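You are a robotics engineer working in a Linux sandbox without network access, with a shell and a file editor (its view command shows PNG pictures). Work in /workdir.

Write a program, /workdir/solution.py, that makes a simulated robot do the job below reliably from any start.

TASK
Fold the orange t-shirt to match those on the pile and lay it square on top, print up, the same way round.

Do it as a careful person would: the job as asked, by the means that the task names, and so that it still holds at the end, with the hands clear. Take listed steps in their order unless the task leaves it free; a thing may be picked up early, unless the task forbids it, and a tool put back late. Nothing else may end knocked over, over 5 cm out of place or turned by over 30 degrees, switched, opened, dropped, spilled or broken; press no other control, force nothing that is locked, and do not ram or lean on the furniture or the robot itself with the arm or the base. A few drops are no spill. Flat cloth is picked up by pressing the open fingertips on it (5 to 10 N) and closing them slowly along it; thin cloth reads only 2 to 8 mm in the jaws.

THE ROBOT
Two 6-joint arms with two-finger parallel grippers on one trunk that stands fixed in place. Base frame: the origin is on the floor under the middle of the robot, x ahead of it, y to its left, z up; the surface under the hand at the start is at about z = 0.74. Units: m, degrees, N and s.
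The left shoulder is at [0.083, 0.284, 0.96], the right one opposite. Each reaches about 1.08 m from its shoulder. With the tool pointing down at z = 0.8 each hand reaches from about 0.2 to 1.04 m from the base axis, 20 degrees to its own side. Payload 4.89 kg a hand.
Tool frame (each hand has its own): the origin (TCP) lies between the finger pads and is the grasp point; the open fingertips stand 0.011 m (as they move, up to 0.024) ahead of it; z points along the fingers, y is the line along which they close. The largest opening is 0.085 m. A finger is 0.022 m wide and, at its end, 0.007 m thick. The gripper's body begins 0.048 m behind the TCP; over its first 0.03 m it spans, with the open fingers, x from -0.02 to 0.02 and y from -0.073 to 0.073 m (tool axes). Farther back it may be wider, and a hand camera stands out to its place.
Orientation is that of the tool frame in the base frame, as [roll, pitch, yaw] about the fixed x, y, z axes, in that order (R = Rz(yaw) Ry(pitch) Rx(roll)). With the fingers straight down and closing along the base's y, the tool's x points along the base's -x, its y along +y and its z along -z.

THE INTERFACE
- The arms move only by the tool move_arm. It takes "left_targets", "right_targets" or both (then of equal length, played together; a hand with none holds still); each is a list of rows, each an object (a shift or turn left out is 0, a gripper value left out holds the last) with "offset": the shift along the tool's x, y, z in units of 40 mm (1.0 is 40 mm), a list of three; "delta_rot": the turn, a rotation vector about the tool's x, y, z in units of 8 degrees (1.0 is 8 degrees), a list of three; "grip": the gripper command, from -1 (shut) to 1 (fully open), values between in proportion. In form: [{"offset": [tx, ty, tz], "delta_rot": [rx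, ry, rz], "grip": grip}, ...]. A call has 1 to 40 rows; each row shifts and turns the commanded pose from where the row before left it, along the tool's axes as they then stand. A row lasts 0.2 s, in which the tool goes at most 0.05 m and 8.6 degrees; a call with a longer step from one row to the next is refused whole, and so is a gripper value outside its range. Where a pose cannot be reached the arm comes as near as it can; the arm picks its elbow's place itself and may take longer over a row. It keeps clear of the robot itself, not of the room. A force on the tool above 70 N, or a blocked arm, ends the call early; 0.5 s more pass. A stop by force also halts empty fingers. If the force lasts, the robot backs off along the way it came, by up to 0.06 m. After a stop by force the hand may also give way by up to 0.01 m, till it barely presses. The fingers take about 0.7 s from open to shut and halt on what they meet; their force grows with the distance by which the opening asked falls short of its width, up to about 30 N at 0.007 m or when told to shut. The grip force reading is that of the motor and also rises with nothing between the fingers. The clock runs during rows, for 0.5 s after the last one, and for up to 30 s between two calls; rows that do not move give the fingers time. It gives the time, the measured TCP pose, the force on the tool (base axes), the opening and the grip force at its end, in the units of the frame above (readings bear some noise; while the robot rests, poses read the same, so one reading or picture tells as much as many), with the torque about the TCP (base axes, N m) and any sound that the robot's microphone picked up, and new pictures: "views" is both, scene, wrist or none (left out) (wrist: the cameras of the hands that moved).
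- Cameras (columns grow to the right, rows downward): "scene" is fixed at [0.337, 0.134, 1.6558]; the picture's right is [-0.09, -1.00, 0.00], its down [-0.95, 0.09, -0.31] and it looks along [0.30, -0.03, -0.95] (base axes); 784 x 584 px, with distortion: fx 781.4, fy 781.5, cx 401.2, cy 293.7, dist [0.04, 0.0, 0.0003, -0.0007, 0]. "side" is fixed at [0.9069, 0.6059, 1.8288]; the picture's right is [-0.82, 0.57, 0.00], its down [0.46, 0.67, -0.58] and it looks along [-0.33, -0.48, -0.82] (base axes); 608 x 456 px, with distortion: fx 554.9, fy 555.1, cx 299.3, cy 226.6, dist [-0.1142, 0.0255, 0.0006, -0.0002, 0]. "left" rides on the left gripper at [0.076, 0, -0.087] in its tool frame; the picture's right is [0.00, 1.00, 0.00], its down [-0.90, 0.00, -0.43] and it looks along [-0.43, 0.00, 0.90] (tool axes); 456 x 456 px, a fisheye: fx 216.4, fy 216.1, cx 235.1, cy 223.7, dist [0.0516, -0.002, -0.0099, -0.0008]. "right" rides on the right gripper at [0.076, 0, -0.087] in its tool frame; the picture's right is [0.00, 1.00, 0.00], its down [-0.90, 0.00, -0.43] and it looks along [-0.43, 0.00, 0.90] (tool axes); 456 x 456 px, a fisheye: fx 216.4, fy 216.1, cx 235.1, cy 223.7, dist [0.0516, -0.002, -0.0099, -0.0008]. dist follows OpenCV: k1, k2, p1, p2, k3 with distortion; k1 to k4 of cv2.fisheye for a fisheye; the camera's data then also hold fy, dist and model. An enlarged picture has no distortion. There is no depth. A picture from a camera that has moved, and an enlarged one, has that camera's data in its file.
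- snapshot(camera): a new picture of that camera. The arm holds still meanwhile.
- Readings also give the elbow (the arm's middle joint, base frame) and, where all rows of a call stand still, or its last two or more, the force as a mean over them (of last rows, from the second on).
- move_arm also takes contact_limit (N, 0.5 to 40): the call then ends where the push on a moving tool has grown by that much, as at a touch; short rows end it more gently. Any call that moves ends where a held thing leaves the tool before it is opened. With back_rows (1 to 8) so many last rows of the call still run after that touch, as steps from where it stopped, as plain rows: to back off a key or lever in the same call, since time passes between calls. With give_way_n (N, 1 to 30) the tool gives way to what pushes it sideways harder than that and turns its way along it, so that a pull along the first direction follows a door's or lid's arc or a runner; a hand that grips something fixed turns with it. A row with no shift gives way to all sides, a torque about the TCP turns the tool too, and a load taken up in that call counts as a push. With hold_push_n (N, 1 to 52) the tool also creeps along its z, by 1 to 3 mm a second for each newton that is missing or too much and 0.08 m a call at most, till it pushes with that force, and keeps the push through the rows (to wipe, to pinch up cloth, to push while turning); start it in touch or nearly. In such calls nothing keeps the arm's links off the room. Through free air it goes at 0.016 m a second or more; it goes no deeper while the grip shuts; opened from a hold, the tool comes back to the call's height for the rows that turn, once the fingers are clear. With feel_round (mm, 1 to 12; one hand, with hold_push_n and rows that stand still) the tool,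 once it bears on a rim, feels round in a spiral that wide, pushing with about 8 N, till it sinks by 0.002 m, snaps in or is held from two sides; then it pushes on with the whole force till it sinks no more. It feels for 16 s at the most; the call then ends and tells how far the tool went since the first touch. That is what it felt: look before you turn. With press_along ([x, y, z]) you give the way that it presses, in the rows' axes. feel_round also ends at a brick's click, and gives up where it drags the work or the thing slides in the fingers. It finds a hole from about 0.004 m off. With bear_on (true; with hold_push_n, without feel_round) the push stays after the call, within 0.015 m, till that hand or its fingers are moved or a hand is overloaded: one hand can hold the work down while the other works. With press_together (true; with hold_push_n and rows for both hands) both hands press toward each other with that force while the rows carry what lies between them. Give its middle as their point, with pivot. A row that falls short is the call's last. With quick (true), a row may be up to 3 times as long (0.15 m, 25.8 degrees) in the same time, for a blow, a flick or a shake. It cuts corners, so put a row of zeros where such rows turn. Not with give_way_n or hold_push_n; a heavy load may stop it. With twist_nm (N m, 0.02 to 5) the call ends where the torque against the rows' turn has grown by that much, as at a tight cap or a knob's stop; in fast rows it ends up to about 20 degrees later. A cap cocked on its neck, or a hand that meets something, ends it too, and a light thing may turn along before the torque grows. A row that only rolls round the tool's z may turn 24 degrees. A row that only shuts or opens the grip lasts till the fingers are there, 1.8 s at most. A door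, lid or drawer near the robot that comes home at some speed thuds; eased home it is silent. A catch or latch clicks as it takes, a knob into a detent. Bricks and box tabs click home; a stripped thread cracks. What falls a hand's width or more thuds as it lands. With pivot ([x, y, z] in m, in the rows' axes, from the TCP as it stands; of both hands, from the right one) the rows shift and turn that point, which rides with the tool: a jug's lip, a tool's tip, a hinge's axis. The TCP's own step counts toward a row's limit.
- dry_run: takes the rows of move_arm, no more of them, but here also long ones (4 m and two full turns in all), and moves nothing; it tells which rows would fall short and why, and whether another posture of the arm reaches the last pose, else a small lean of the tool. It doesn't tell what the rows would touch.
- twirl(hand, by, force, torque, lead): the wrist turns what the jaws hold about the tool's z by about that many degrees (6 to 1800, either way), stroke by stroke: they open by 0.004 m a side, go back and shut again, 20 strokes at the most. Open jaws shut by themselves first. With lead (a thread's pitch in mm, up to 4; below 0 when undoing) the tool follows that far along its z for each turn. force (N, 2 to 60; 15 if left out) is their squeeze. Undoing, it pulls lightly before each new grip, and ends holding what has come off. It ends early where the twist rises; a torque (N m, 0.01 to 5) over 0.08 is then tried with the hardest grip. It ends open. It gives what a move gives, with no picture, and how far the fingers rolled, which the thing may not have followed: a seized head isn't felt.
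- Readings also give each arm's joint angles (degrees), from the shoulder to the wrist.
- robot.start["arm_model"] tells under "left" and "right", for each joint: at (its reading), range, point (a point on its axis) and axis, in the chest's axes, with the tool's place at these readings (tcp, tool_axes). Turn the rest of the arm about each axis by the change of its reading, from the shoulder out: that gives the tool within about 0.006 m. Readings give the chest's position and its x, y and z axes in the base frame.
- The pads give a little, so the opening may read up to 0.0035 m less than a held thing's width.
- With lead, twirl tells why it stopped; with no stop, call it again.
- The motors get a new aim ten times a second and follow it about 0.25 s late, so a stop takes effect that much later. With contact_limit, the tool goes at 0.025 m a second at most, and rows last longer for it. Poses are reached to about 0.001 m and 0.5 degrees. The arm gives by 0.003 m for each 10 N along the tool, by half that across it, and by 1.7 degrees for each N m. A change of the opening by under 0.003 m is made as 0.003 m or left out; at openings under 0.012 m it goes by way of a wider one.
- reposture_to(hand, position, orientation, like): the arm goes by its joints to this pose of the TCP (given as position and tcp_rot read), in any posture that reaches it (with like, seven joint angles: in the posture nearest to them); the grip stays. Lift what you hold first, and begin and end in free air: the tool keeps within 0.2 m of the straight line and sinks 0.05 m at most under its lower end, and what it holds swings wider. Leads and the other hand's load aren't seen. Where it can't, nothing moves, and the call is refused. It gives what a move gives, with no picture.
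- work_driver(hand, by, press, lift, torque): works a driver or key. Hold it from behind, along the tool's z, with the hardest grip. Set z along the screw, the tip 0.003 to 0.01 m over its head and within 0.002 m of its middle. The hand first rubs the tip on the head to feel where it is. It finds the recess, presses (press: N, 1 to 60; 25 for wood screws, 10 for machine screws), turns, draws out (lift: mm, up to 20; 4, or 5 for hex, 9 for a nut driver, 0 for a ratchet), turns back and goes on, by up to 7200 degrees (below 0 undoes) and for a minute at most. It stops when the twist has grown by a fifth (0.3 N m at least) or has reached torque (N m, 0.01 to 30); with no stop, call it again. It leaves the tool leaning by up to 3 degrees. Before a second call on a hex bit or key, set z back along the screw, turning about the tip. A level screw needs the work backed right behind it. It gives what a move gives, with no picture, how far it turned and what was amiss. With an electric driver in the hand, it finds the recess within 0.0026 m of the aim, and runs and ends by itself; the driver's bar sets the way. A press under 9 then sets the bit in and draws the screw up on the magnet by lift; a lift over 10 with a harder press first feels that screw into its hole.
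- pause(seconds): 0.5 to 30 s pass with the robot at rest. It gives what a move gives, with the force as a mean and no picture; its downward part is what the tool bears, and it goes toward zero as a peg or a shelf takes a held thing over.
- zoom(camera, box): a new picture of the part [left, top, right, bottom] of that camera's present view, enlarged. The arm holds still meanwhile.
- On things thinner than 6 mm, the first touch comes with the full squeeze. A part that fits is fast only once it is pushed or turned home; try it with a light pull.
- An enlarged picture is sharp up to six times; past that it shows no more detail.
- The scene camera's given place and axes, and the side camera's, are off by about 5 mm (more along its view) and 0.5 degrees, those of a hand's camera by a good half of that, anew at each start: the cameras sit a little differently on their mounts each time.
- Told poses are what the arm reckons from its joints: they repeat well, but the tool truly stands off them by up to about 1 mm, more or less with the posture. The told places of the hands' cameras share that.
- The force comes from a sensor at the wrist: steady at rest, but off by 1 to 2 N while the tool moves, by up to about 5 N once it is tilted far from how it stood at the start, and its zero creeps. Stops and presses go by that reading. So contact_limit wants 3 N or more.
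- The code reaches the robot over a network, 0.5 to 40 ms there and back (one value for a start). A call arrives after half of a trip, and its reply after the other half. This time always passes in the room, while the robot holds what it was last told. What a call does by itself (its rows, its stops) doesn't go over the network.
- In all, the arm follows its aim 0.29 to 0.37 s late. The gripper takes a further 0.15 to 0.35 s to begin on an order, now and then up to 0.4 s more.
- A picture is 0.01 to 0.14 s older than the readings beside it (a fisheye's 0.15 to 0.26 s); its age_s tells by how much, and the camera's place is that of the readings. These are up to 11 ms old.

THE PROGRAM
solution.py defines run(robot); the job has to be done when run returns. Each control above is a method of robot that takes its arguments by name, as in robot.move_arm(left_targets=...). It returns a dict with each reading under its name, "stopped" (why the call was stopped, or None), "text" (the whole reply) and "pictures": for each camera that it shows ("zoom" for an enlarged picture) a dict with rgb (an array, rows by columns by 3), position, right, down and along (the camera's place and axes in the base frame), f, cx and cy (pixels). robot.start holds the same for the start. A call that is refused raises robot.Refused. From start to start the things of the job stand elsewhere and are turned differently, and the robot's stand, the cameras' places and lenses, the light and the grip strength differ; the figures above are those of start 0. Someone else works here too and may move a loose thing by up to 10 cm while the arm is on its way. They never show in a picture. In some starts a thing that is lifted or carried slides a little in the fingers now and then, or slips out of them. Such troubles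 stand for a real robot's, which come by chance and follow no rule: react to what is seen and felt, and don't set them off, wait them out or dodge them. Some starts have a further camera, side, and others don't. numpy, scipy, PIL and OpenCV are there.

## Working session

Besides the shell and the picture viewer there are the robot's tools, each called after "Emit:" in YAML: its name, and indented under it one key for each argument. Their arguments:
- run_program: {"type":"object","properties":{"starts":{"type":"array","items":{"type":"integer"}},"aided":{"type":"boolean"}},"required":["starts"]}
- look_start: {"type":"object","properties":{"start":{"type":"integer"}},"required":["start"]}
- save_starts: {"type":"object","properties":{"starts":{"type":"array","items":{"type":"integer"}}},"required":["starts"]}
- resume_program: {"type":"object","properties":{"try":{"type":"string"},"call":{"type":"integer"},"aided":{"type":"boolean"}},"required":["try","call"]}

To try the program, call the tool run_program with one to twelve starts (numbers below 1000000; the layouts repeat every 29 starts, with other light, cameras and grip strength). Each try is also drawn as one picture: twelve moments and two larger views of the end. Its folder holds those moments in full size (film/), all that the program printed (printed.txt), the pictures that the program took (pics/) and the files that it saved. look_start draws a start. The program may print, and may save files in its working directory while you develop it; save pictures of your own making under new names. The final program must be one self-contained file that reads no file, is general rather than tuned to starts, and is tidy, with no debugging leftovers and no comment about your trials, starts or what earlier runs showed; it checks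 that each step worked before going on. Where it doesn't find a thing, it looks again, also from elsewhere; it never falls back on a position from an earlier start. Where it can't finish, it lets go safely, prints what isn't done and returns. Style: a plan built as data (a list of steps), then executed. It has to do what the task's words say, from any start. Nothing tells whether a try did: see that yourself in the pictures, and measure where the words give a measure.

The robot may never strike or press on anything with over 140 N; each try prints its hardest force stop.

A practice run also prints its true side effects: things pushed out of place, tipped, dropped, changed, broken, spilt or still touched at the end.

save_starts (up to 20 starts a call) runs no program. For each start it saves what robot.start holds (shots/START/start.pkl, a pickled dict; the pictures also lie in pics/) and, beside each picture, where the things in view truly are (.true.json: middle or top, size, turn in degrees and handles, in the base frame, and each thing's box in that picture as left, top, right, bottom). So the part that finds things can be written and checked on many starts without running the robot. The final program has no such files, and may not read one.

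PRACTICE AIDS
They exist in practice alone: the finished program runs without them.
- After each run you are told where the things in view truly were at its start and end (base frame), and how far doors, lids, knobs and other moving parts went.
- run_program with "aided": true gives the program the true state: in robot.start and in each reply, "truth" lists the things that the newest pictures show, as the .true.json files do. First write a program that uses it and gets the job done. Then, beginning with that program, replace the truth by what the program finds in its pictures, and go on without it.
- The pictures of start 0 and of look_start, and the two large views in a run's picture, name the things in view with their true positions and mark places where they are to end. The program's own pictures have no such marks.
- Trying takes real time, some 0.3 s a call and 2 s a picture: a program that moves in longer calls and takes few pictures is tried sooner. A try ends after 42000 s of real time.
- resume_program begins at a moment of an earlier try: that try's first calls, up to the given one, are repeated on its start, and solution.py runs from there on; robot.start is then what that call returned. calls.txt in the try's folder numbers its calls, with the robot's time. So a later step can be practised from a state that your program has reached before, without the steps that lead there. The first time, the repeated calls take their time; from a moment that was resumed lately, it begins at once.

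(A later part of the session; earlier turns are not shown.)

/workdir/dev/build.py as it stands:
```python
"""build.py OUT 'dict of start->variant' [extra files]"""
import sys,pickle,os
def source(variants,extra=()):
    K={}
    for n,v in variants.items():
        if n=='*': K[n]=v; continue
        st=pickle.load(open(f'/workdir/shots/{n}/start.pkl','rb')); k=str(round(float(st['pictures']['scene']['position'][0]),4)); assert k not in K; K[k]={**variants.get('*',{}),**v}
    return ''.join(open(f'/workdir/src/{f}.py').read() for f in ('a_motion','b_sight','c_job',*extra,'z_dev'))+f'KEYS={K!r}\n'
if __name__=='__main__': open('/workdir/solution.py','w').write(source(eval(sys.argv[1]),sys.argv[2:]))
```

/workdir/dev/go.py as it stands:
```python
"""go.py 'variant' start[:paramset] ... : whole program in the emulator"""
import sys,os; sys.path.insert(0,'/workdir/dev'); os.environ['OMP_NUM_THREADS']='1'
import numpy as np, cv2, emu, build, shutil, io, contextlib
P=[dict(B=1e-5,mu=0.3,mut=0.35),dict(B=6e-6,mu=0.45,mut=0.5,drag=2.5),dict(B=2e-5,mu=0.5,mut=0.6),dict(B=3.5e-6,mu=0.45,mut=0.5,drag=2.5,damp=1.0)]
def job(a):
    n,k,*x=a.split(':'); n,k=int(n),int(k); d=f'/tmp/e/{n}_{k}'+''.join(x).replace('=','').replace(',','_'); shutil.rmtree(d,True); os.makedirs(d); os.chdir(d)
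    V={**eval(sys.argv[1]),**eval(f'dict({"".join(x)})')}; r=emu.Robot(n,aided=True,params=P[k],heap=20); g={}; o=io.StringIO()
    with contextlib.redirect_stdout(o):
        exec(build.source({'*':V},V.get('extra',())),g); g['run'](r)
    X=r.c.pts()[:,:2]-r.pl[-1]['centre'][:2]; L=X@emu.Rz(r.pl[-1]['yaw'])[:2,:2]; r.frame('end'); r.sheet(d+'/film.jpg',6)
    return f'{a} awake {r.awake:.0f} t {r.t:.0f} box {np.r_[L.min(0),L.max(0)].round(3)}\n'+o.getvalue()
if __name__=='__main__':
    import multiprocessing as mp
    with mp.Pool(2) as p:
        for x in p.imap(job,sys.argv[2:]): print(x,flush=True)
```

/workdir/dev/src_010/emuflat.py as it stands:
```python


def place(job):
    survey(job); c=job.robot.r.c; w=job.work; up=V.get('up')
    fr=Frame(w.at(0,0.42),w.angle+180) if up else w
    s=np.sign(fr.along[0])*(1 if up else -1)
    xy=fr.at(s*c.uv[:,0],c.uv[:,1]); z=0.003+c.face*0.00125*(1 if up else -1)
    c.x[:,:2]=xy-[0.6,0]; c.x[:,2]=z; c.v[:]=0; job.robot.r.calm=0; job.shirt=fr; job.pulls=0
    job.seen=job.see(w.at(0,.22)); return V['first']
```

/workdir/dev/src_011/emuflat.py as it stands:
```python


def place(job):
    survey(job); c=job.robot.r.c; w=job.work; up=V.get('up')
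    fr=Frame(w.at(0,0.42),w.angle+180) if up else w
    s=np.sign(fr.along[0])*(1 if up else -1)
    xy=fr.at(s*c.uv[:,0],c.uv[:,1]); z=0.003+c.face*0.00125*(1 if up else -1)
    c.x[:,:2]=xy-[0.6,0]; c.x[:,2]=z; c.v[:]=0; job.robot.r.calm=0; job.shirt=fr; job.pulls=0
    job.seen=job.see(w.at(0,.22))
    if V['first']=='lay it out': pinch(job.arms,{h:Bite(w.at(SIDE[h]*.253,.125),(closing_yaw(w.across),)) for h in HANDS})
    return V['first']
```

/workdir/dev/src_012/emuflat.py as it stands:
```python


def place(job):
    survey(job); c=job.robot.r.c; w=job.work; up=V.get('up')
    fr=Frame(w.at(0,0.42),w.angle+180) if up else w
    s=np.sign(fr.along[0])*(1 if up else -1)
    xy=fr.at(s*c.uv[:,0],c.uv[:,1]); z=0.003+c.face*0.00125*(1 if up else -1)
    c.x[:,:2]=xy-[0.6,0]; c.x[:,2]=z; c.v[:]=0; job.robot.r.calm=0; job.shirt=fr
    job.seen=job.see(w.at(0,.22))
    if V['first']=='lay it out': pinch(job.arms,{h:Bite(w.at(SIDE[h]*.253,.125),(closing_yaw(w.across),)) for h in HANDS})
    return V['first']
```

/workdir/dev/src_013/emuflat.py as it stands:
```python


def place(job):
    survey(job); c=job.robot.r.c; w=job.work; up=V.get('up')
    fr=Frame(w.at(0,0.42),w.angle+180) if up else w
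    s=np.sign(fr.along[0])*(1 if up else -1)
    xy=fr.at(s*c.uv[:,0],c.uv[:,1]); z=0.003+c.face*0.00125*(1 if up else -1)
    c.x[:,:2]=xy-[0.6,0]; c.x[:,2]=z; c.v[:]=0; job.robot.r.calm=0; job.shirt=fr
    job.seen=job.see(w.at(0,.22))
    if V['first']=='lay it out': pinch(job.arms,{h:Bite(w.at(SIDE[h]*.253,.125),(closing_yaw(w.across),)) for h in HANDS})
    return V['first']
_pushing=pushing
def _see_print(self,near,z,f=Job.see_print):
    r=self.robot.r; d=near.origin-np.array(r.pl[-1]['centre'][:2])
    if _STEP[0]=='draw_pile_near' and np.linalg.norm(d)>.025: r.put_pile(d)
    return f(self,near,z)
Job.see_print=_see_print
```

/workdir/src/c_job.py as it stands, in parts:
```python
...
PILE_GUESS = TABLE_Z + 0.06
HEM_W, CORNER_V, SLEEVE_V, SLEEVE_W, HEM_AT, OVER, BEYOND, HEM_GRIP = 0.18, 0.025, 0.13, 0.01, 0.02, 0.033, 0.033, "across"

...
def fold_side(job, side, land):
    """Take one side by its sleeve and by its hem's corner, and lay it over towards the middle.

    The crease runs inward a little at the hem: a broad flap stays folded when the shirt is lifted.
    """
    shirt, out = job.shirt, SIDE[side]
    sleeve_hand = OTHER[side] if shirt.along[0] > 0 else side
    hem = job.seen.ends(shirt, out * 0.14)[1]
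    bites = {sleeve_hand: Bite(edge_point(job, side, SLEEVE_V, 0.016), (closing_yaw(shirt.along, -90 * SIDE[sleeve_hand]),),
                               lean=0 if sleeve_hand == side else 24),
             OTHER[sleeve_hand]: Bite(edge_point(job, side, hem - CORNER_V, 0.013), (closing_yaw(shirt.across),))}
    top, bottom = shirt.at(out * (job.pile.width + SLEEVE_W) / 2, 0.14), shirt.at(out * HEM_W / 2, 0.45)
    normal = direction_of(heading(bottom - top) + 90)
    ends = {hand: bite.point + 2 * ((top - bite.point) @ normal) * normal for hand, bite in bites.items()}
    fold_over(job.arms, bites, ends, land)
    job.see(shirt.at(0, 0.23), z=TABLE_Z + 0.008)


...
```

```bash
cd /workdir; cat dev/emu.py | head -220; cat src/emuflat.py
```

```text
"""Offline stand-in for the robot: own cloth, own renderer."""
import sys; sys.path.insert(0,'/workdir/dev')
import numpy as np, cv2, pickle, copy, time, os
from scipy.spatial.transform import Rotation as Rot
import kin, render, lay
from cloth import *
HANDS=('left','right'); DT=0.01
EDGE={0:.396,1:.186,2:.499,3:.447,4:.34,5:.356,6:.19,7:.548,8:.448,9:.351,10:.496,11:.446,13:.19,14:.498,15:.497,16:.349,18:.445,19:.186,21:.244,22:.193,23:.19,24:.35,25:.502,26:.29,27:.2,28:.40}
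def ext(w): return np.interp(w,[0,.02,.04,.06,.085],[.0242,.0243,.0228,.019,.011])
def Rz(a): return Rot.from_euler('z',a,degrees=True).as_matrix()
class Refused(Exception): pass
class Robot:
    Refused=Refused
    def __init__(s,n,seed=0,aided=False,params=None,heap=None,slip=0.0):
        s.rng=np.random.default_rng(seed*100+n); s.aided=aided; s.n=n; s.slip=slip
        st=pickle.load(open(f'/workdir/shots/{n}/start.pkl','rb')); tee,pl,_=lay.layout(n); s.pl=pl
        pc=np.array(pl[-1]['centre']); hc=tee['centre']
        x0=EDGE.get(n,0.2 if pc[1]>0 else max(0.2,min(hc[0],pc[0])-0.24)); yc=pc[1]-np.sign(pc[1])*0.36
        s.tab=(x0,x0+.75,yc-.7,yc+.7); s.room=render.room(s.tab)
        s.params=params or {}; s.c=c=Cloth(**s.params)
        c.set_box(0,np.array([x0+.375,yc,.641]),np.eye(3),np.array([.375,.7,.1]),c.mut); c.set_box(2,np.array([.6,0,-.5]),np.eye(3),np.array([3,3,.5]),.5); c.nb=3
        s.put_pile(np.zeros(2))
        if heap is not None:
            X=np.load(f'/workdir/dev/heaps/{heap}.npy'); tip=X[c.corners[3]]; want=np.array(tee['own_corners'][3])-hc
            X=X@Rz(np.degrees(np.arctan2(want[1],want[0])-np.arctan2(tip[1],tip[0]))).T+[hc[0],hc[1],0]; c.x[:,:3]=X-ORG
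        s.cam={k:{a:b for a,b in p.items() if a!='rgb'} for k,p in st['pictures'].items()}; s.size={k:p['rgb'].shape[1::-1] for k,p in st['pictures'].items()}
        s.err={k:(s.rng.normal(0,.0015,3),Rot.from_rotvec(s.rng.normal(0,.003,3)).as_matrix()) for k in s.cam}
        s.cmd={h:(np.array(st[h+'_position']),Rot.from_euler('xyz',st[h+'_tcp_rot'],degrees=True)) for h in HANDS}
        s.p={h:s.cmd[h][0].copy() for h in HANDS}; s.R={h:s.cmd[h][1].as_matrix() for h in HANDS}
        s.w={h:.085 for h in HANDS}; s.wc=dict(s.w); s.held={h:None for h in HANDS}; s.closing={h:False for h in HANDS}; s.F={h:np.zeros(3) for h in HANDS}
        s.t=0; s.calm=99; s.calls=0; s.film=[]; s.warned=set(); s.awake=0; s.longest=0; s.notes=[]; s.filmdt=None; s.model=st['arm_model']
        s.start=s.reply(None,list(s.cam)); s.start['arm_model']=s.model
    def put_pile(s,d):
        for p in s.pl: p['centre']=[p['centre'][0]+d[0],p['centre'][1]+d[1],p['centre'][2]]
        p=s.pl[-1]; s.pilemesh=render.pile([(q['centre'],q['yaw']) for q in s.pl])
        s.c.set_box(1,np.array([*p['centre'][:2],.75]),Rz(p['yaw']),np.array([.106,.121,.053]),0.6)
    def warn(s,key,msg):
        if (key,s.calls) not in s.warned: s.warned.add((key,s.calls)); s.notes.append(msg); print(f'  !! call {s.calls} t={s.t:.1f} {msg}')
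    def parts(s,own=None,arms=True):
        P=[render.shirt(s.c),s.room,s.pilemesh]
        for h in HANDS:
            P+=render.hand(s.p[h],s.R[h],s.w[h],ext(s.w[h]))
            if arms:
                caps=kin.ik(h,s.p[h],s.R[h])[2]
                for a,b,r in caps[:4] if h==own else caps[:6]+caps[8:]: P+=render.rod(a,b,r,'grey')
        return P
    def camera(s,k):
        c=dict(s.cam[k])
        if k in HANDS:
            R=s.R[k]; c.update(position=s.p[k]+R@[.076,0,-.087],right=R@[0,1,0],down=R@[-.9038,0,-.4279],along=R@[-.4279,0,.9038])
        return c
    def shoot(s,k,c,size):
        d,E=s.err[k]; true={**c,'position':c['position']+d,**{a:E@c[a] for a in ('right','down','along')}}
        return {**c,'rgb':render.draw(true,size,s.parts(k),s.rng,len(s.c.T))}
    def truth(s):
        X=s.c.pts().astype(float)
        return [dict(name='orange t-shirt',centre=((X.min(0)+X.max(0))/2).round(3).tolist(),own_corners=X[s.c.corners].round(3).tolist(),neck=X[s.c.neck].round(3).tolist(),top_z=round(X[:,2].max(),3),lies_open=0)]+s.pl[::-1]
    def reply(s,stopped,cams=()):
        d=dict(stopped=stopped,text='',time=s.t,pictures={k:s.shoot(k,s.camera(k),s.size[k]) for k in cams})
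        for h in HANDS:
            d[h+'_position']=s.p[h].round(4).tolist(); d[h+'_tcp_rot']=Rot.from_matrix(s.R[h]).as_euler('xyz',degrees=True).round(1).tolist()
            d[h+'_wrist_force']=s.F[h].round(1).tolist(); d[h+'_gripper_width']=round(s.w[h],4); d[h+'_grasp_force']=20.*(s.wc[h]<.003)
            d[h+'_joint angles']=np.insert(kin.ik(h,s.p[h],s.R[h])[0],2,0).round(1).tolist()
        if s.aided: d['truth']=s.truth()
        return d
    def capture(s,h):
        X=s.c.pts().astype(float); R=s.R[h]; w=s.w[h]; tip=s.p[h]+R[:,2]*ext(w)
        y=R[:,1]*[1,1,0]; y/=np.linalg.norm(y); x=np.cross([0,0,1],y); d=X-tip; a=d@x; b=d@y
        m=(abs(a)<.013)&(abs(b)<w/2+.008)&(d[:,2]<.035)&(d[:,2]>-.012)
        if not m.any() or d[m,2].max()<-.006: return None
        under=[(m&(b*g>w/2-.005)).any() for g in (1,-1)]
        g=1 if under[0] else -1 if under[1] else np.sign(b[m].mean()); e=max(0.003,(b[m]*g).min()+.008)
        m&=abs(b)<max(.011,.35*w) if all(under) else b*g<e+max(.005,(w/2-e)*.7)
        if not m.any(): return None
        i=np.flatnonzero(m); zc=d[i,2].mean(); hgt=d[i,2]-zc; e=max(e,(b[i]*g).max()-.003) if not all(under) else e; r=e-b[i]*g
        if all(under): loc=lambda f:np.c_[a[i],b[i]*(1-.75*f),d[i,2]+f*(abs(b[i]).max()-.002-abs(b[i]))*.9]
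        else: loc=lambda f:np.c_[a[i],g*(e*(1-f)-r*np.cos(1.3*f)+hgt*np.sin(1.3*f)),zc+hgt*np.cos(1.3*f)+np.maximum(r,0)*np.sin(1.3*f)]
        M=np.c_[x,y,[0,0,1]]; nl=len(i)/3
        return dict(i=i,w0=w,path=[(tip+loc(f)@M.T-s.p[h])@R for f in np.linspace(0,1,11)],f=0,gap=min(.009,.0012*max(2,nl)))
    def tick(s,target):
        I=[]; G=[]; near=False
        for h in HANDS:
            if h in target: s.p[h],s.R[h]=target[h]
            if s.wc[h]<s.w[h]-1e-6:
                if s.wc[h]<.015 and not s.closing[h]: s.closing[h]=True; s.held[h]=s.capture(h)
                s.w[h]=max(s.wc[h],s.w[h]-.1*DT,s.held[h]['gap'] if s.held[h] else 0)
            elif s.wc[h]>s.w[h]+1e-6:
                s.w[h]=min(s.wc[h],s.w[h]+.1*DT)
                if s.w[h]>.016: s.held[h]=None; s.closing[h]=False
            H=s.held[h]
            if H and s.slip and s.p[h][2]>.85 and s.rng.random()<s.slip*DT: s.held[h]=H=None; s.slipped=h; print('  slip',h,round(s.t,1))
            if H:
                H['f']=f=max(H['f'],min(1,(H['w0']-s.w[h])/max(H['w0']-.013,.002))); k=min(int(f*10),9); q=f*10-k
                I.append(H['i']); G.append(s.p[h]+(H['path'][k]*(1-q)+H['path'][k+1]*q)@s.R[h].T)
        if I: s.calm=0
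        if s.calm<30:
            s.c.set_pins(np.concatenate(I) if I else [],np.vstack(G) if I else None,20); F=s.c.advance(20); k=0; s.awake+=DT
            for h in HANDS:
                n=len(s.held[h]['i']) if s.held[h] else 0; s.F[h]=0.9*s.F[h]+0.1*F[k:k+n].sum(0); k+=n
            s.calm=s.calm+(1 if np.percentile(abs(s.c.v),98)<.02 else .15)
        else:
            s.c.v[:]=0
            for h in HANDS: s.F[h]*=0
        s.t+=DT
        if s.filmdt and int(s.t/s.filmdt)!=int((s.t-DT)/s.filmdt) and s.calm<30: s.frame()
    def check(s):
        C={}
        for h in HANDS:
            q,ex,C[h]=kin.ik(h,s.p[h],s.R[h])
            if ex>0.001: s.warn(h+'reach',f'{h} out of reach by {ex:.3f} at {s.p[h].round(2)}')
            if q[2]>164 or not -66<q[3]<273 or abs(q[5])>175 or not 12<q[4]<168: s.warn(h+'joint',f'{h} joint limit {q.round()}')
            for j,(a,b,r) in enumerate(C[h]):
                for e in (a,b):
                    p=s.pl[-1]; l=(e-p['centre'])@Rz(p['yaw']); floor=.802 if abs(l[0])<.1075+r*.7 and abs(l[1])<.122+r*.7 else .74
                    if j>1 and e[2]-r<floor-(.008 if j==7 else 0): s.warn(h+'low',f'{h} part {j} touches {"pile" if floor>.75 else "table"}')
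        if np.linalg.norm(s.p['left']-s.p['right'])<.55:
            g=kin.gap(C['left'][2:],C['right'][2:])
            if g[0]<.01: s.warn('gap',f'arms {g[0]:.3f} apart, parts {g[1]+2},{g[2]+2}')
    def move_arm(s,left_targets=None,right_targets=None,views=None,quick=False,contact_limit=None,**kw):
        assert not kw,kw
        rows={h:r for h,r in zip(HANDS,(left_targets,right_targets)) if r}; N=len(next(iter(rows.values()))); s.calls+=1; a0=s.awake
        if not all(len(r)==N for r in rows.values()) or N>40: raise Refused('rows')
        path={h:[] for h in rows}; grips={h:[] for h in rows}; cur={h:s.cmd[h] for h in rows}; w={h:s.wc[h] for h in rows}; m=3 if quick else 1
        for k in range(N):
            n=20
            for h in rows:
                x=rows[h][k]; o=np.array(x.get('offset',[0,0,0]))*.04; t=np.array(x.get('delta_rot',[0,0,0]))*8.
                if np.linalg.norm(o)>.05*m or (np.linalg.norm(t)>8.6*m and not (abs(t[:2]).max()+abs(o).max()<1e-6 and abs(t[2])<=24)) or abs(x.get('grip',0))>1: raise Refused(f'row too long {o} {t}')
                if contact_limit: n=max(n,int(np.linalg.norm(o)/.025/DT))
                if 'grip' in x and abs(o).max()+abs(t).max()<1e-6 and abs((x['grip']+1)*.0425-w[h])>.003: n=max(n,int((abs((x['grip']+1)*.0425-w[h])/.1+.3)/DT))
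            for h in rows:
                x=rows[h][k]; o=np.array(x.get('offset',[0,0,0]))*.04; t=np.radians(np.array(x.get('delta_rot',[0,0,0]))*8.); p,r=cur[h]; f=np.arange(1,n+1)[:,None]/n
                if 'grip' in x: w[h]=(x['grip']+1)*.0425
                path[h].append(np.c_[p+f*r.apply(o),(r*Rot.from_rotvec(f*t)).as_matrix().reshape(n,9)]); grips[h]+=[w[h]]*n; cur[h]=(p+r.apply(o),r*Rot.from_rotvec(t))
        ker=np.convolve(np.ones(20),np.exp(-np.arange(28)/7.)); ker=np.r_[np.zeros(3),ker/ker.sum()]; S={}
        for h in rows:
            A=np.vstack(path[h]); first=np.r_[s.cmd[h][0],s.cmd[h][1].as_matrix().ravel()]; path[h]=A; A=np.vstack([np.tile(first,(len(ker)-1,1)),A,np.tile(A[-1],(50,1))])
            A=np.stack([np.convolve(A[:,j],ker,'valid') for j in range(12)],1); S[h]=(A[:,:3],Rot.from_matrix(A[:,3:].reshape(-1,3,3)).as_matrix())
        stopped=None; F0={h:s.F[h].copy() for h in rows}; s.slipped=None
        for i in range(len(A)):
            for h in rows:
                if i>=25: s.wc[h]=grips[h][min(i-25,len(grips[h])-1)]
            s.tick({h:(S[h][0][i],S[h][1][i]) for h in rows})
            if i%10==0: s.check()
            if contact_limit and any(np.linalg.norm(s.F[h]-F0[h])>contact_limit for h in rows): stopped='stopped: the force on the tool changed by as much as was asked'
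            if contact_limit and any((s.p[h]+s.R[h][:,2]*ext(s.w[h]))[2]<.7385 for h in rows): stopped='stopped: the force on the tool changed by as much as was asked'
            if s.slipped: stopped=f'stopped ({s.slipped} hand): the held thing left the tool'
            if stopped:
                cur={h:(s.p[h].copy(),Rot.from_matrix(s.R[h])) for h in rows}
                for _ in range(50): s.tick({})
                break
        s.cmd.update(cur)
        if s.awake-a0>7: s.warn('long',f'{s.awake-a0:.1f} s of cloth in one call')
        if s.awake>a0 and not s.filmdt: s.frame()
        return s.reply(stopped,{None:[],'none':[],'scene':['scene'],'wrist':list(rows),'both':['scene']+list(rows)}[views])
    def pause(s,seconds):
        for _ in range(int(seconds/DT)): s.tick({})
        return s.reply(None)
    def snapshot(s,camera): return s.reply(None,[camera])
    def zoom(s,camera,box):
        c=s.camera(camera); l,t,r,b=box; k=456/max(r-l,b-t); c={a:v for a,v in c.items() if a not in ('dist','model','fy')}
        c.update(f=c['f']*k,cx=(c['cx']-l)*k,cy=(c['cy']-t)*k); d=s.reply(None); d['pictures']={'zoom':s.shoot(camera,c,(456,456))}; return d
    def frame(s,tag=''):
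        X=s.c.pts(); c=(X.min(0)+X.max(0))/2; high=X[:,2].max()>.9
        cam=render.lookat(c+([.9,.55,.45] if high else [-.12,0,1.1]),c,[0,0,1] if high else [1,0,0],380 if high else 420,(300,260))
        im=render.draw(cam,(300,260),s.parts(arms=False),None,len(s.c.T)).copy(); cv2.putText(im,f'{s.calls} {s.t:.1f} {tag}',(3,14),0,.45,(255,255,0),1); s.film.append(im)
    def sheet(s,path,cols=6,sel=None):
        F=s.film if sel is None else s.film[sel]; F=F+[F[0]*0]*(-len(F)%cols)
        cv2.imwrite(path,np.vstack([np.hstack(F[i:i+cols]) for i in range(0,len(F),cols)])[...,::-1],[1,80])
def make_heap(seed):
    rng=np.random.default_rng(seed); c=Cloth(); c.set_box(0,np.array([.6,0,.641]),np.eye(3),np.array([.9,.9,.1]),.5); c.nb=1
    q=[rng.uniform(-.15,.15),rng.uniform(.05,.42)]; idx=np.flatnonzero(np.hypot(*(c.uv-q).T)<.014); P0=c.pts()[idx]; m=P0.mean(0); ph=rng.uniform(0,6,2)
    for i in range(330):
        t=i*DT; z=np.interp(t,[0,1.2,1.6,3.3],[0,.55,.55,.07]); a=np.interp(t,[1.6,3.3],[0,rng.uniform(0,1)*0+150*(-1)**seed])
        c.set_pins(idx,m+(P0-m)@Rz(a).T+[.03*np.sin(4*t+ph[0])*min(t,1),.03*np.sin(3*t+ph[1])*min(t,1),z],20); c.advance(20)
    c.set_pins([],None,20)
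    for i in range(120): c.advance(20)
    X=c.pts().astype(float); X[:,:2]-=(X[:,:2].min(0)+X[:,:2].max(0))/2; os.makedirs('/workdir/dev/heaps',exist_ok=True); np.save(f'/workdir/dev/heaps/{seed}.npy',X)
    return X,c
if __name__=='__main__':
    for k in sys.argv[1:]:
        X,c=make_heap(int(k)); print(k,np.ptp(X,axis=0).round(3),[(round(np.hypot(*X[i,:2]),3),round(X[i,2],3)) for i in c.corners],np.hypot(*X[:,:2].T).max().round(3))


def place(job):
    survey(job); c=job.robot.r.c; w=job.work if V['first']=='lay it out' else job.folding; up=V.get('up')
    fr=Frame(w.at(0,0.42),w.angle+180) if up else w
    s=np.sign(fr.along[0])*(1 if up else -1)
    xy=fr.at(s*c.uv[:,0],c.uv[:,1]); z=0.003+c.face*0.00125*(1 if up else -1)
    c.x[:,:2]=xy-[0.6,0]; c.x[:,2]=z; c.v[:]=0; job.robot.r.calm=0; job.shirt=fr
    job.seen=job.see(w.at(0,.22))
    if V['first']=='lay it out': pinch(job.arms,{h:Bite(w.at(SIDE[h]*.253,.125),(closing_yaw(w.across),)) for h in HANDS})
    return V['first']
_pushing=pushing
def _see_print(self,near,z,f=Job.see_print):
    r=self.robot.r; d=near.origin-np.array(r.pl[-1]['centre'][:2])
    if _STEP[0]=='draw_pile_near' and np.linalg.norm(d)>.025: r.put_pile(d)
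    return f(self,near,z)
Job.see_print=_see_print
```

```bash
cd /workdir; cat dev/kin.py; cat dev/maps.py; cat dev/fin.py; grep -h "HEM_GRIP\|across" runs/013_start10/log.txt | head -3; grep -A12 "== fold_hem" runs/013_start10/log.txt | cut -c1-200
```

```text
"""UR5e kinematics in the mirrored (left arm) frame, and capsules."""
import numpy as np
BASE=np.array([0.06,0.42,0.96]); Z=np.array([0,0,1.])
def ik(h,p,R,sign=1):
    """returns joints (deg, 6), excess reach, points"""
    M=np.array([1,1 if h=='left' else -1,1.]); p=p*M; z=R[:,2]*M; x=R[:,0]*M
    W=p-0.242*z-BASE; rho=np.hypot(*W[:2]); a=np.arctan2(W[1],W[0])+np.arcsin(min(1,0.134/rho))
    e=np.array([np.cos(a),np.sin(a),0]); n=np.array([-e[1],e[0],0])
    x5=np.cross(z,n)*sign; s5=np.linalg.norm(x5); x5=x5/(s5+1e-12)
    q5=np.degrees(np.arctan2(s5*sign,-z@n))
    Q=W-0.0997*x5; r,zz=Q@e,Q[2]; d=np.hypot(r,zz); dc=np.clip(d,0.115,0.8168)
    q3=np.arccos((dc*dc-.425**2-.392**2)/(2*.425*.392)); q2=np.arctan2(r,zz)-np.arctan2(.392*np.sin(q3),.425+.392*np.cos(q3))
    phi=np.degrees(np.arctan2(x5@e,x5[2])); q4=(np.degrees(q2+q3)+90-phi+76)%360-76
    q6=-np.degrees(np.arctan2(np.cross(-x5,x)@z,-x5@x))
    el=0.425*(np.sin(q2)*e+np.cos(q2)*Z); q=r*e+zz*Z
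    S=lambda v:(v+BASE)*M
    caps=[(S(-0.138*n),S(el-0.138*n),0.055),(S(el-0.17*n),S(el+0.02*n),0.058),(S(el-0.007*n),S(q-0.007*n),0.042),(S(q+0.02*n),S(q-0.10*n),0.042),(S(Q-0.03*x5),S(W-0.02*x5),0.042),(S(W-0.03*z),S(W+0.15*z),0.042)]
    pp=p*M; caps+=[(pp-0.065*R[:,2]-0.05*R[:,1],pp-0.065*R[:,2]+0.05*R[:,1],0.025),(pp-0.06*R[:,2],pp+0.012*R[:,2],0.013),(pp-0.10*R[:,2]+0.04*R[:,0],pp-0.10*R[:,2]+0.078*R[:,0],0.022)]
    return np.array([-np.degrees(a),np.degrees(q2),np.degrees(q3),q4,q5,q6]),d-0.8168,caps
def segdist(a,b,c,d):
    u=b-a; v=d-c; r=a-c; aa=u@u; bb=u@v; ee=v@v; cc=u@r; ff=v@r
    s=np.clip((bb*ff-cc*ee)/(aa*ee-bb*bb+1e-13),0,1); t=np.clip((bb*s+ff)/ee,0,1); s=np.clip((bb*t-cc)/aa,0,1)
    return np.linalg.norm(r+u*s-v*t)
def gap(A,B): return min((segdist(a,b,c,d)-r-s,i,j) for i,(a,b,r) in enumerate(A) for j,(c,d,s) in enumerate(B))
"""maps.py ROUND [cols] [size] [starts..]: the maps of each try in a row"""
import sys,glob,cv2,numpy as np,os
R=sys.argv[1]; cols=int(sys.argv[2]); S=int(sys.argv[3]); rows=[]; pat=os.environ.get('PAT','m*.png'); crop=int(os.environ.get('CROP',45))
ds=[glob.glob(f'/workdir/runs/{R}_start{n}')[0] for n in sys.argv[4:]] or sorted(glob.glob(f'/workdir/runs/{R}_start*'),key=lambda s:int(s.split('start')[1]))
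ims=[]
for d in ds:
    F=sorted(sum([glob.glob(d+'/'+p) for p in pat.split(',')],[])); F=[f for f in F if 'survey' not in f]; row=[]
    for f in F[:cols if not os.environ.get('FLOW') else None]:
        im=cv2.imread(f); im=cv2.resize(im[crop:-crop or None,crop:-crop or None],(S,S),interpolation=cv2.INTER_AREA if S<360 else cv2.INTER_CUBIC); cv2.putText(im,d.split('start')[1]+' '+os.path.basename(f)[1:-4],(2,12),0,.42,(0,255,255),1); row.append(im)
    ims+=row if os.environ.get('FLOW') else row+[np.zeros((S,S,3),'u1')]*(cols-len(row))
ims+=[ims[0]*0]*(-len(ims)%cols)
cv2.imwrite('/workdir/view/a.jpg',np.vstack([np.hstack(ims[i:i+cols]) for i in range(0,len(ims),cols)]),[1,85])
"""fin.py ROUND cols size starts..: last wrist picture in the true pile frame (collar up), 1 cm ticks"""
import sys,glob,json,re,cv2,numpy as np,pickle
sys.path.insert(0,'/workdir/dev'); from h1 import *
def truepile(n):
    T=json.load(open(glob.glob(f'/workdir/shots/{int(n)%29}/pics/*scene.true.json')[0]))
    T=[t for f in glob.glob(f'/workdir/shots/{int(n)%29}/pics/*.true.json') for t in (lambda x:x if isinstance(x,list) else x['things'])(json.load(open(f))) if t['name'].startswith('folded')]
    return max(T,key=lambda t:(t.get('middle') or t.get('centre'))[2])
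if __name__=='__main__':
  R,cols,S=sys.argv[1],int(sys.argv[2]),int(sys.argv[3]); ims=[]
  for n in sys.argv[4:] or sorted([d.split('start')[1] for d in glob.glob(f'/workdir/runs/{R}_start*')],key=int):
    d=f'/workdir/runs/{R}_start{n}'; t=truepile(n); c=np.array((t.get('middle') or t.get('centre'))[:2]); fr=Frame(c,t['yaw']-90)
    p=load(sorted(glob.glob(d+'/pics/*_left.png')+glob.glob(d+'/pics/*_right.png'))[-1]); H=.17
    g=(np.arange(S)+.5)/S*2*H-H; V,U=np.meshgrid(g,g,indexing='ij'); right=direction_of(fr.angle+90)
    xy=c+U[...,None]*right+V[...,None]*fr.along; col,row,_=project(p,np.dstack([xy,np.full((S,S),.812)]))
    im=cv2.remap(np.ascontiguousarray(p['rgb'][...,::-1]),col.astype('f4'),row.astype('f4'),cv2.INTER_CUBIC); px=lambda u,v:(int((u+H)/2/H*S),int((v+H)/2/H*S))
    cv2.rectangle(im,px(-.1075,-.122),px(.1075,.122),(0,255,0),1); cv2.rectangle(im,px(-.1325,-.147),px(.1325,.147),(255,255,0),1)
    m=re.findall(r'tee (\[\[.*\]\]) (\[.*?\]) (\S+)',open(d+'/log.txt').read())
    if m:
        for k,q in enumerate(eval(m[-1][0])+[eval(m[-1][1])]): w=np.array(q[:2])-c; cv2.circle(im,px(w@right,w@fr.along),3,[(255,0,0),(255,0,0),(0,0,0),(0,0,0),(255,0,255)][k],-1)
    cv2.putText(im,f'{n} '+(m[-1][2] if m else ''),(2,14),0,.5,(0,255,255),1); ims.append(im)
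  ims+=[ims[0]*0]*(-len(ims)%cols); cv2.imwrite('/workdir/view/a.jpg',np.vstack([np.hstack(ims[i:i+cols]) for i in range(0,len(ims),cols)]),[1,88])
== fold_hem
     bites {'left': ([1.019, 0.15], -110), 'right': ([0.978, 0.02], 70)}
#76 [3090] t=168.9 n=8 L [0.973, 0.164, 0.87] F[-2.0, 0.0, 0.0] w40.5/0 R [0.926, -0.008, 0.866] F[1.0, -2.0, -0.0] w39.9/0 
#77 [3149] t=171.6 n=5 L [1.01, 0.151, 0.768] F[-2.0, -1.0, 2.0] w16.8/0 R [0.969, 0.016, 0.77] F[1.0, -1.0, 3.0] w17.7/1 
#78 [3233] t=173.4 n=2 L [1.01, 0.152, 0.769] F[-1.0, 0.0, 0.0] w3.6/21 R [0.97, 0.015, 0.77] F[1.0, -2.0, 2.0] w2.4/21 
#79 [3399] t=178.1 n=15 L [0.604, 0.301, 0.791] F[0.0, 0.0, 1.0] w3.6/22 R [0.556, 0.175, 0.79] F[0.0, -0.0, 0.0] w2.4/22 
#80 [3469] t=180.1 n=3 L [0.566, 0.314, 0.792] F[0.0, 0.0, 0.0] w22.5/0 R [0.519, 0.189, 0.791] F[0.0, 0.0, 0.0] w22.5/0 
#81 [3500] t=181.2 n=2 L [0.566, 0.315, 0.883] F[-0.0, -0.0, 0.0] w35.7/0 R [0.518, 0.189, 0.881] F[0.0, -0.0, -0.0] w35.1/0 
== draw_pile_near
#82 [3518] t=183.5 n=7 L [0.45, 0.52, 1.15] F[-0.0, 0.0, 0.0] w85.2/0 R [0.85, -0.235, 1.074] F[0.0, 0.0, -0.0] w85.2/0 
#83 snapshot {'camera': 'right'}
     tee [[0.509, 0.262, 0.761], [0.52, 0.251, 0.742], [0.637, 0.081, 0.771], [0.694, 0.322, 0.76]] [0.566, 0.229, 0.742] 0.788
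     truepile [0.78, -0.391, 0.792] -81.0
```

View /workdir/start0/pics/000_scene.png

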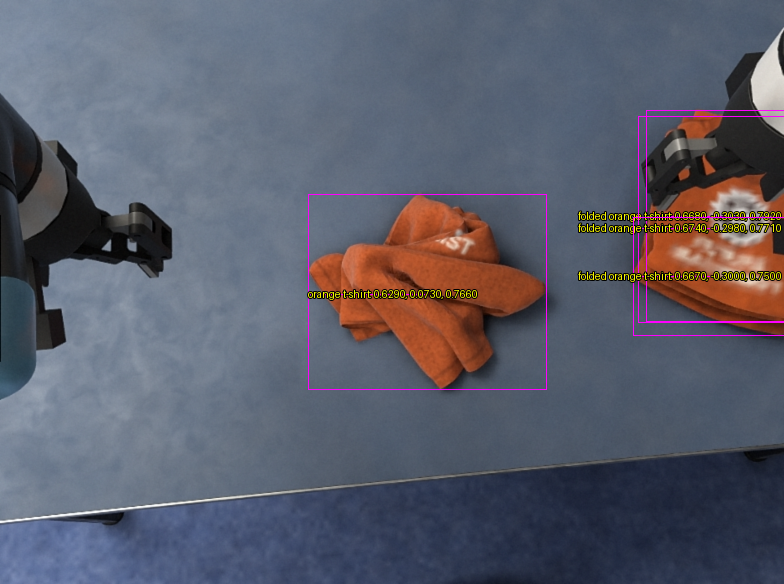

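```bash
cd /workdir; sed -i 's/lean=0 if sleeve_hand == side else 24/lean=0 if sleeve_hand == side else CROSS/; s/^HEM_W, CORNER_V/CROSS = 30\nHEM_W, CORNER_V/' src/c_job.py; rm -rf /tmp/e/*; time python3 dev/go.py "dict(setbacks=0,lenient=('evenly','square','flat on'),extra=('emuflat',),survey='place',first='see that it lies flat',stop='even_sides')" 7:1 2:1 10:1 25:1 2>&1 | cut -c1-200; grep -l Traceback /tmp/e/*/log.txt; grep -h "bites\|^#1[0-6] " /tmp/e/7_1/log.txt | cut -c1-200
```

```text
7:1 awake 11 t 33 box [-0.601 -0.403 -0.248  0.062]

2:1 awake 11 t 33 box [-0.63  -0.31  -0.437  0.162]

10:1 awake 11 t 33 box [-0.545 -0.183 -0.315  0.292]

25:1 awake 11 t 33 box [-0.54  -0.289 -0.318  0.188]

#10 [7] t=7.5 n=2 L [0.805, 0.063, 1.178] F[0.0, 0.0, 0.0] w85.0/0 R [0.45, -0.52, 1.15] F[0.0, 0.0, 0.0] w85.0/0 
#11 snapshot {'camera': 'left'}
     bites {'left': ([0.709, -0.226], -90), 'right': ([1.017, -0.131], 0)}
#12 [8] t=9.6 n=8 L [0.709, -0.159, 0.861] F[0.0, 0.0, 0.0] w35.0/0 R [0.969, -0.131, 0.868] F[0.0, 0.0, 0.0] w35.0/0 
#13 [9] t=11.4 n=5 L [0.709, -0.214, 0.766] F[0.0, 0.0, 0.0] w13.0/0 R [1.009, -0.131, 0.766] F[-0.0, 0.0, 0.0] w13.0/0 
#14 [10] t=12.3 n=2 L [0.709, -0.214, 0.767] F[0.0, 0.0, 0.0] w2.4/20 R [1.009, -0.131, 0.767] F[-0.0, 0.0, 0.0] w2.8/20 
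#15 [15] t=15.2 n=12 L [0.688, 0.046, 0.776] F[0.0, -0.0, 0.0] w2.4/20 R [0.996, -0.013, 0.776] F[-0.0, -0.0, 0.0] w2.8/20 
#16 [17] t=16.8 n=3 L [0.688, 0.046, 0.776] F[0.0, -0.0, 0.0] w40.0/0 R [0.995, -0.005, 0.776] F[-0.0, 0.0, 0.0] w22.0/0 
     bites {'right': ([0.708, 0.263], 90), 'left': ([1.018, 0.168], 0)}
real	1m4.938s
user	2m1.776s
sys	0m0.566s
```

```bash
cd /workdir; cp -r src dev/src_014; python3 dev/build.py "{'*':dict(setbacks=3,tmax=290,lenient=('evenly','square on','flat on'),views=('stack',),side=('stack',)), 12:dict(HEM_GRIP='along'),17:dict(HEM_W=.17,HEM_GRIP='along'),3:dict(SLEEVE_V=.115,HEM_W=.19),22:dict(SLEEVE_W=0,HEM_GRIP='along'),27:dict(SLEEVE_W=.02),6:dict(HEM_W=.2,HEM_GRIP='along'),10:dict(HEM_W=.17),15:dict(SLEEVE_V=.145),25:dict(SLEEVE_W=0,HEM_W=.19)}"; python3 -m py_compile solution.py
```

```text
(no output)
```

Emit:
run_program:
  starts: [1,2,3,6,7,10,12,15,17,22,25,27]
  aided: true

```text
start 1: the program ran to its end; ended at 270 s after 137 calls; force stops 0; side effects: none; picture: runs/014_start1/film.png
truly, at the start (base frame, m): orange t-shirt middle [0.744, 0.036, 0.766], its own corners (two of the hem, then the upper outer ends) [[0.796, 0.067, 0.746], [0.776, 0.017, 0.742], [0.73, 0.068, 0.741], [0.766, -0.108, 0.747]], the middle of its top edge [0.71, -0.007, 0.742], 20% lying open; folded orange t-shirt middle [0.693, 0.375, 0.792], turned 119.0 degrees; folded orange t-shirt middle [0.692, 0.369, 0.771], turned 120.0 degrees; folded orange t-shirt middle [0.693, 0.377, 0.75], turned 118.0 degrees
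truly, at the end (base frame, m): orange t-shirt middle [0.527, -0.092, 0.765], its own corners (two of the hem, then the upper outer ends) [[0.618, -0.09, 0.76], [0.569, -0.144, 0.745], [0.444, -0.06, 0.741], [0.574, -0.097, 0.741]], the middle of its top edge [0.422, -0.109, 0.746], 22% lying open
Couldn't fold the hem up: no cloth in the left and the right hand.
Couldn't lay it out: the shirt hasn't come open.
Couldn't lay it out: the shirt hasn't come open.
Couldn't lay it out: stopped in row 2 (left hand): the held thing left the tool; the commanded pose is now the measured one.
Not done: lay it out, pull it straight, see that it lies flat, fold one side in, fold the other side in, even the sides, fold the hem up, have the pile within reach, take the folded shirt, lay it on the pile, check the pile, leave the pile in its place.

start 2: the program ran to its end; ended at 291 s after 138 calls; force stops 0; side effects: show tee is still touched; picture: runs/014_start2/film.png
truly, at the start (base frame, m): orange t-shirt middle [0.691, -0.075, 0.766], its own corners (two of the hem, then the upper outer ends) [[0.631, -0.078, 0.746], [0.672, -0.043, 0.742], [0.688, -0.11, 0.741], [0.739, 0.063, 0.747]], the middle of its top edge [0.742, -0.053, 0.742], 20% lying open; folded orange t-shirt middle [0.795, -0.507, 0.792], turned -95.0 degrees; folded orange t-shirt middle [0.799, -0.505, 0.771], turned -94.0 degrees; folded orange t-shirt middle [0.793, -0.513, 0.75], turned -97.0 degrees
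truly, at the end (base frame, m): orange t-shirt middle [0.724, -0.033, 0.745], its own corners (two of the hem, then the upper outer ends) [[0.599, 0.262, 0.752], [0.826, 0.007, 0.753], [0.608, -0.297, 0.749], [0.927, 0.093, 0.749]], the middle of its top edge [0.844, -0.175, 0.742], 67% lying open; folded orange t-shirt middle [0.799, -0.505, 0.771], turned -94.0 degrees; folded orange t-shirt middle [0.793, -0.513, 0.75], turned -97.0 degrees; folded orange t-shirt middle [0.795, -0.507, 0.792], turned -95.0 degrees
Couldn't lay it out: the shirt hasn't come open.
Couldn't lay it out: the shirt hasn't come open.
Couldn't fold the hem up: no cloth in the left and the right hand.

start 3: the program ran to its end; ended at 158 s after 87 calls; force stops 0; side effects: none; picture: runs/014_start3/film.png
truly, at the start (base frame, m): orange t-shirt middle [0.732, 0.102, 0.766], its own corners (two of the hem, then the upper outer ends) [[0.684, 0.068, 0.746], [0.699, 0.119, 0.742], [0.749, 0.072, 0.741], [0.699, 0.244, 0.747]], the middle of its top edge [0.763, 0.148, 0.742], 20% lying open; folded orange t-shirt middle [0.652, -0.329, 0.792], turned -102.0 degrees; folded orange t-shirt middle [0.656, -0.333, 0.771], turned -100.0 degrees; folded orange t-shirt middle [0.65, -0.337, 0.75], turned -103.0 degrees
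truly, at the end (base frame, m): orange t-shirt middle [0.651, -0.319, 0.818], its own corners (two of the hem, then the upper outer ends) [[0.771, -0.321, 0.807], [0.765, -0.381, 0.811], [0.658, -0.359, 0.83], [0.667, -0.278, 0.828]], the middle of its top edge [0.764, -0.351, 0.806], 24% lying open
The shirt is folded and lies on the pile.

start 6: the program ran to its end; ended at 231 s after 115 calls; force stops 0; side effects: none; picture: runs/014_start6/film.png
truly, at the start (base frame, m): orange t-shirt middle [0.735, -0.163, 0.766], its own corners (two of the hem, then the upper outer ends) [[0.789, -0.138, 0.746], [0.765, -0.186, 0.742], [0.724, -0.13, 0.741], [0.743, -0.309, 0.747]], the middle of its top edge [0.696, -0.203, 0.742], 21% lying open; folded orange t-shirt middle [0.69, 0.235, 0.792], turned 64.0 degrees; folded orange t-shirt middle [0.685, 0.23, 0.771], turned 65.0 degrees; folded orange t-shirt middle [0.692, 0.232, 0.75], turned 62.0 degrees
truly, at the end (base frame, m): orange t-shirt middle [0.709, -0.17, 0.752], its own corners (two of the hem, then the upper outer ends) [[0.609, -0.309, 0.742], [0.847, -0.4, 0.749], [0.603, -0.155, 0.745], [0.666, 0.058, 0.754]], the middle of its top edge [0.631, -0.03, 0.742], 37% lying open
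Couldn't lay it out: the shirt hasn't come open.
Couldn't see that it lies flat: the shirt lies with its print up.
Couldn't lay it out: the shirt hasn't come open.
Couldn't lay it out: the shirt hasn't come open.
Not done: lay it out, pull it straight, see that it lies flat, fold one side in, fold the other side in, even the sides, fold the hem up, have the pile within reach, take the folded shirt, lay it on the pile, check the pile, leave the pile in its place.

start 7: the program ran to its end; ended at 297 s after 150 calls; force stops 0; side effects: none; picture: runs/014_start7/film.png
truly, at the start (base frame, m): orange t-shirt middle [0.776, 0.001, 0.766], its own corners (two of the hem, then the upper outer ends) [[0.731, -0.039, 0.746], [0.741, 0.014, 0.742], [0.796, -0.028, 0.741], [0.728, 0.139, 0.747]], the middle of its top edge [0.802, 0.05, 0.742], 20% lying open; folded orange t-shirt middle [0.778, -0.434, 0.792], turned -117.0 degrees; folded orange t-shirt middle [0.784, -0.429, 0.771], turned -115.0 degrees; folded orange t-shirt middle [0.776, -0.431, 0.75], turned -118.0 degrees
truly, at the end (base frame, m): orange t-shirt middle [0.681, 0.074, 0.753], its own corners (two of the hem, then the upper outer ends) [[0.674, -0.17, 0.742], [0.679, -0.126, 0.742], [0.767, 0.191, 0.741], [0.622, -0.002, 0.769]], the middle of its top edge [0.628, 0.258, 0.755], 39% lying open
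Couldn't fold the hem up: no cloth in the right hand.
Couldn't lay it out: the shirt hasn't come open.
Couldn't lay it out: the shirt hasn't come open.
Couldn't lay it out: the shirt hasn't come open.
Not done: lay it out, pull it straight, see that it lies flat, fold one side in, fold the other side in, even the sides, fold the hem up, have the pile within reach, take the folded shirt, lay it on the pile, check the pile, leave the pile in its place.

start 10: the program ran to its end; ended at 290 s after 144 calls; force stops 0; side effects: show tee is still touched; picture: runs/014_start10/film.png
truly, at the start (base frame, m): orange t-shirt middle [0.749, 0.018, 0.766], its own corners (two of the hem, then the upper outer ends) [[0.69, 0.017, 0.746], [0.732, 0.05, 0.742], [0.746, -0.017, 0.741], [0.802, 0.154, 0.747]], the middle of its top edge [0.801, 0.039, 0.742], 20% lying open; folded orange t-shirt middle [0.78, -0.391, 0.792], turned -81.0 degrees; folded orange t-shirt middle [0.786, -0.38, 0.771], turned -80.0 degrees; folded orange t-shirt middle [0.782, -0.387, 0.75], turned -83.0 degrees
truly, at the end (base frame, m): orange t-shirt middle [0.682, 0.3, 0.785], its own corners (two of the hem, then the upper outer ends) [[0.645, 0.101, 0.744], [0.755, 0.309, 0.745], [0.702, 0.436, 0.981], [0.62, 0.096, 0.752]], the middle of its top edge [0.729, 0.325, 0.763], 27% lying open
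Couldn't fold the hem up: no cloth in the left hand.
Couldn't lay it out: the shirt hasn't come open.
Couldn't lay it out: stopped in row 2 (left hand): the held thing left the tool; the commanded pose is now the measured one.

start 12: the program ran to its end; ended at 159 s after 87 calls; force stops 0; side effects: none; picture: runs/014_start12/film.png
truly, at the start (base frame, m): orange t-shirt middle [0.555, 0.023, 0.766], its own corners (two of the hem, then the upper outer ends) [[0.495, 0.025, 0.746], [0.539, 0.056, 0.742], [0.55, -0.012, 0.741], [0.614, 0.156, 0.747]], the middle of its top edge [0.607, 0.041, 0.742], 20% lying open; folded orange t-shirt middle [0.605, -0.363, 0.792], turned -59.0 degrees; folded orange t-shirt middle [0.606, -0.357, 0.771], turned -58.0 degrees; folded orange t-shirt middle [0.605, -0.365, 0.75], turned -60.0 degrees
truly, at the end (base frame, m): orange t-shirt middle [0.591, -0.357, 0.819], its own corners (two of the hem, then the upper outer ends) [[0.683, -0.269, 0.807], [0.678, -0.291, 0.807], [0.648, -0.369, 0.819], [0.599, -0.314, 0.832]], the middle of its top edge [0.699, -0.323, 0.81], 22% lying open; folded orange t-shirt middle [0.605, -0.363, 0.792], turned -59.0 degrees; folded orange t-shirt middle [0.606, -0.357, 0.771], turned -58.0 degrees
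The shirt is folded and lies on the pile.

start 15: the program ran to its end; ended at 154 s after 88 calls; force stops 0; side effects: none; picture: runs/014_start15/film.png
truly, at the start (base frame, m): orange t-shirt middle [0.747, 0.092, 0.766], its own corners (two of the hem, then the upper outer ends) [[0.689, 0.077, 0.746], [0.721, 0.12, 0.742], [0.752, 0.058, 0.741], [0.765, 0.237, 0.747]], the middle of its top edge [0.792, 0.125, 0.742], 20% lying open; folded orange t-shirt middle [0.739, -0.34, 0.792], turned -104.0 degrees; folded orange t-shirt middle [0.744, -0.344, 0.771], turned -103.0 degrees; folded orange t-shirt middle [0.737, -0.346, 0.75], turned -106.0 degrees
truly, at the end (base frame, m): orange t-shirt middle [0.755, -0.333, 0.821], its own corners (two of the hem, then the upper outer ends) [[0.865, -0.337, 0.806], [0.82, -0.378, 0.803], [0.747, -0.372, 0.828], [0.735, -0.3, 0.832]], the middle of its top edge [0.855, -0.375, 0.812], 22% lying open
The shirt is folded and lies on the pile.

start 17: the program ran to its end; ended at 149 s after 87 calls; force stops 0; side effects: none; picture: runs/014_start17/film.png
truly, at the start (base frame, m): orange t-shirt middle [0.568, -0.011, 0.766], its own corners (two of the hem, then the upper outer ends) [[0.509, -0.018, 0.746], [0.547, 0.02, 0.742], [0.569, -0.046, 0.741], [0.607, 0.13, 0.747]], the middle of its top edge [0.617, 0.015, 0.742], 20% lying open; folded orange t-shirt middle [0.511, -0.285, 0.792], turned -77.0 degrees; folded orange t-shirt middle [0.517, -0.274, 0.771], turned -76.0 degrees; folded orange t-shirt middle [0.513, -0.281, 0.75], turned -79.0 degrees
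truly, at the end (base frame, m): orange t-shirt middle [0.506, -0.273, 0.823], its own corners (two of the hem, then the upper outer ends) [[0.607, -0.207, 0.807], [0.585, -0.258, 0.814], [0.55, -0.276, 0.844], [0.512, -0.247, 0.84]], the middle of its top edge [0.611, -0.264, 0.804], 22% lying open; folded orange t-shirt middle [0.511, -0.285, 0.792], turned -77.0 degrees
The shirt is folded and lies on the pile.

start 22: the program ran to its end; ended at 188 s after 112 calls; force stops 0; side effects: none; picture: runs/014_start22/film.png
truly, at the start (base frame, m): orange t-shirt middle [0.744, -0.046, 0.766], its own corners (two of the hem, then the upper outer ends) [[0.8, -0.025, 0.746], [0.771, -0.071, 0.742], [0.735, -0.012, 0.741], [0.739, -0.192, 0.747]], the middle of its top edge [0.702, -0.082, 0.742], 21% lying open; folded orange t-shirt middle [0.72, 0.418, 0.792], turned 113.0 degrees; folded orange t-shirt middle [0.717, 0.412, 0.771], turned 114.0 degrees
truly, at the end (base frame, m): orange t-shirt middle [0.729, 0.393, 0.821], its own corners (two of the hem, then the upper outer ends) [[0.651, 0.337, 0.811], [0.655, 0.345, 0.806], [0.698, 0.395, 0.84], [0.725, 0.368, 0.837]], the middle of its top edge [0.615, 0.337, 0.798], 22% lying open
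The shirt is folded and lies on the pile.

start 25: the program ran to its end; ended at 188 s after 112 calls; force stops 0; side effects: none; picture: runs/014_start25/film.png
truly, at the start (base frame, m): orange t-shirt middle [0.738, 0.009, 0.766], its own corners (two of the hem, then the upper outer ends) [[0.68, -0.005, 0.746], [0.714, 0.037, 0.742], [0.743, -0.025, 0.741], [0.76, 0.154, 0.747]], the middle of its top edge [0.784, 0.041, 0.742], 20% lying open; folded orange t-shirt middle [0.761, -0.403, 0.792], turned -99.0 degrees; folded orange t-shirt middle [0.766, -0.405, 0.771], turned -98.0 degrees; folded orange t-shirt middle [0.76, -0.412, 0.75], turned -101.0 degrees
truly, at the end (base frame, m): orange t-shirt middle [0.755, -0.387, 0.821], its own corners (two of the hem, then the upper outer ends) [[0.86, -0.341, 0.804], [0.84, -0.432, 0.804], [0.768, -0.452, 0.815], [0.767, -0.34, 0.829]], the middle of its top edge [0.856, -0.415, 0.825], 23% lying open
The shirt is folded and lies on the pile.

start 27: the program ran to its end; ended at 158 s after 87 calls; force stops 0; side effects: none; picture: runs/014_start27/film.png
truly, at the start (base frame, m): orange t-shirt middle [0.392, -0.023, 0.766], its own corners (two of the hem, then the upper outer ends) [[0.35, -0.066, 0.746], [0.356, -0.012, 0.742], [0.414, -0.049, 0.741], [0.331, 0.111, 0.747]], the middle of its top edge [0.413, 0.029, 0.742], 20% lying open; folded orange t-shirt middle [0.406, -0.336, 0.792], turned -99.0 degrees; folded orange t-shirt middle [0.411, -0.339, 0.771], turned -98.0 degrees; folded orange t-shirt middle [0.404, -0.346, 0.75], turned -101.0 degrees
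truly, at the end (base frame, m): orange t-shirt middle [0.403, -0.334, 0.823], its own corners (two of the hem, then the upper outer ends) [[0.506, -0.313, 0.806], [0.5, -0.363, 0.809], [0.429, -0.402, 0.835], [0.425, -0.311, 0.842]], the middle of its top edge [0.524, -0.356, 0.801], 22% lying open; folded orange t-shirt middle [0.406, -0.336, 0.792], turned -99.0 degrees; folded orange t-shirt middle [0.411, -0.339, 0.771], turned -98.0 degrees; folded orange t-shirt middle [0.404, -0.346, 0.75], turned -101.0 degrees
The shirt is folded and lies on the pile.
```

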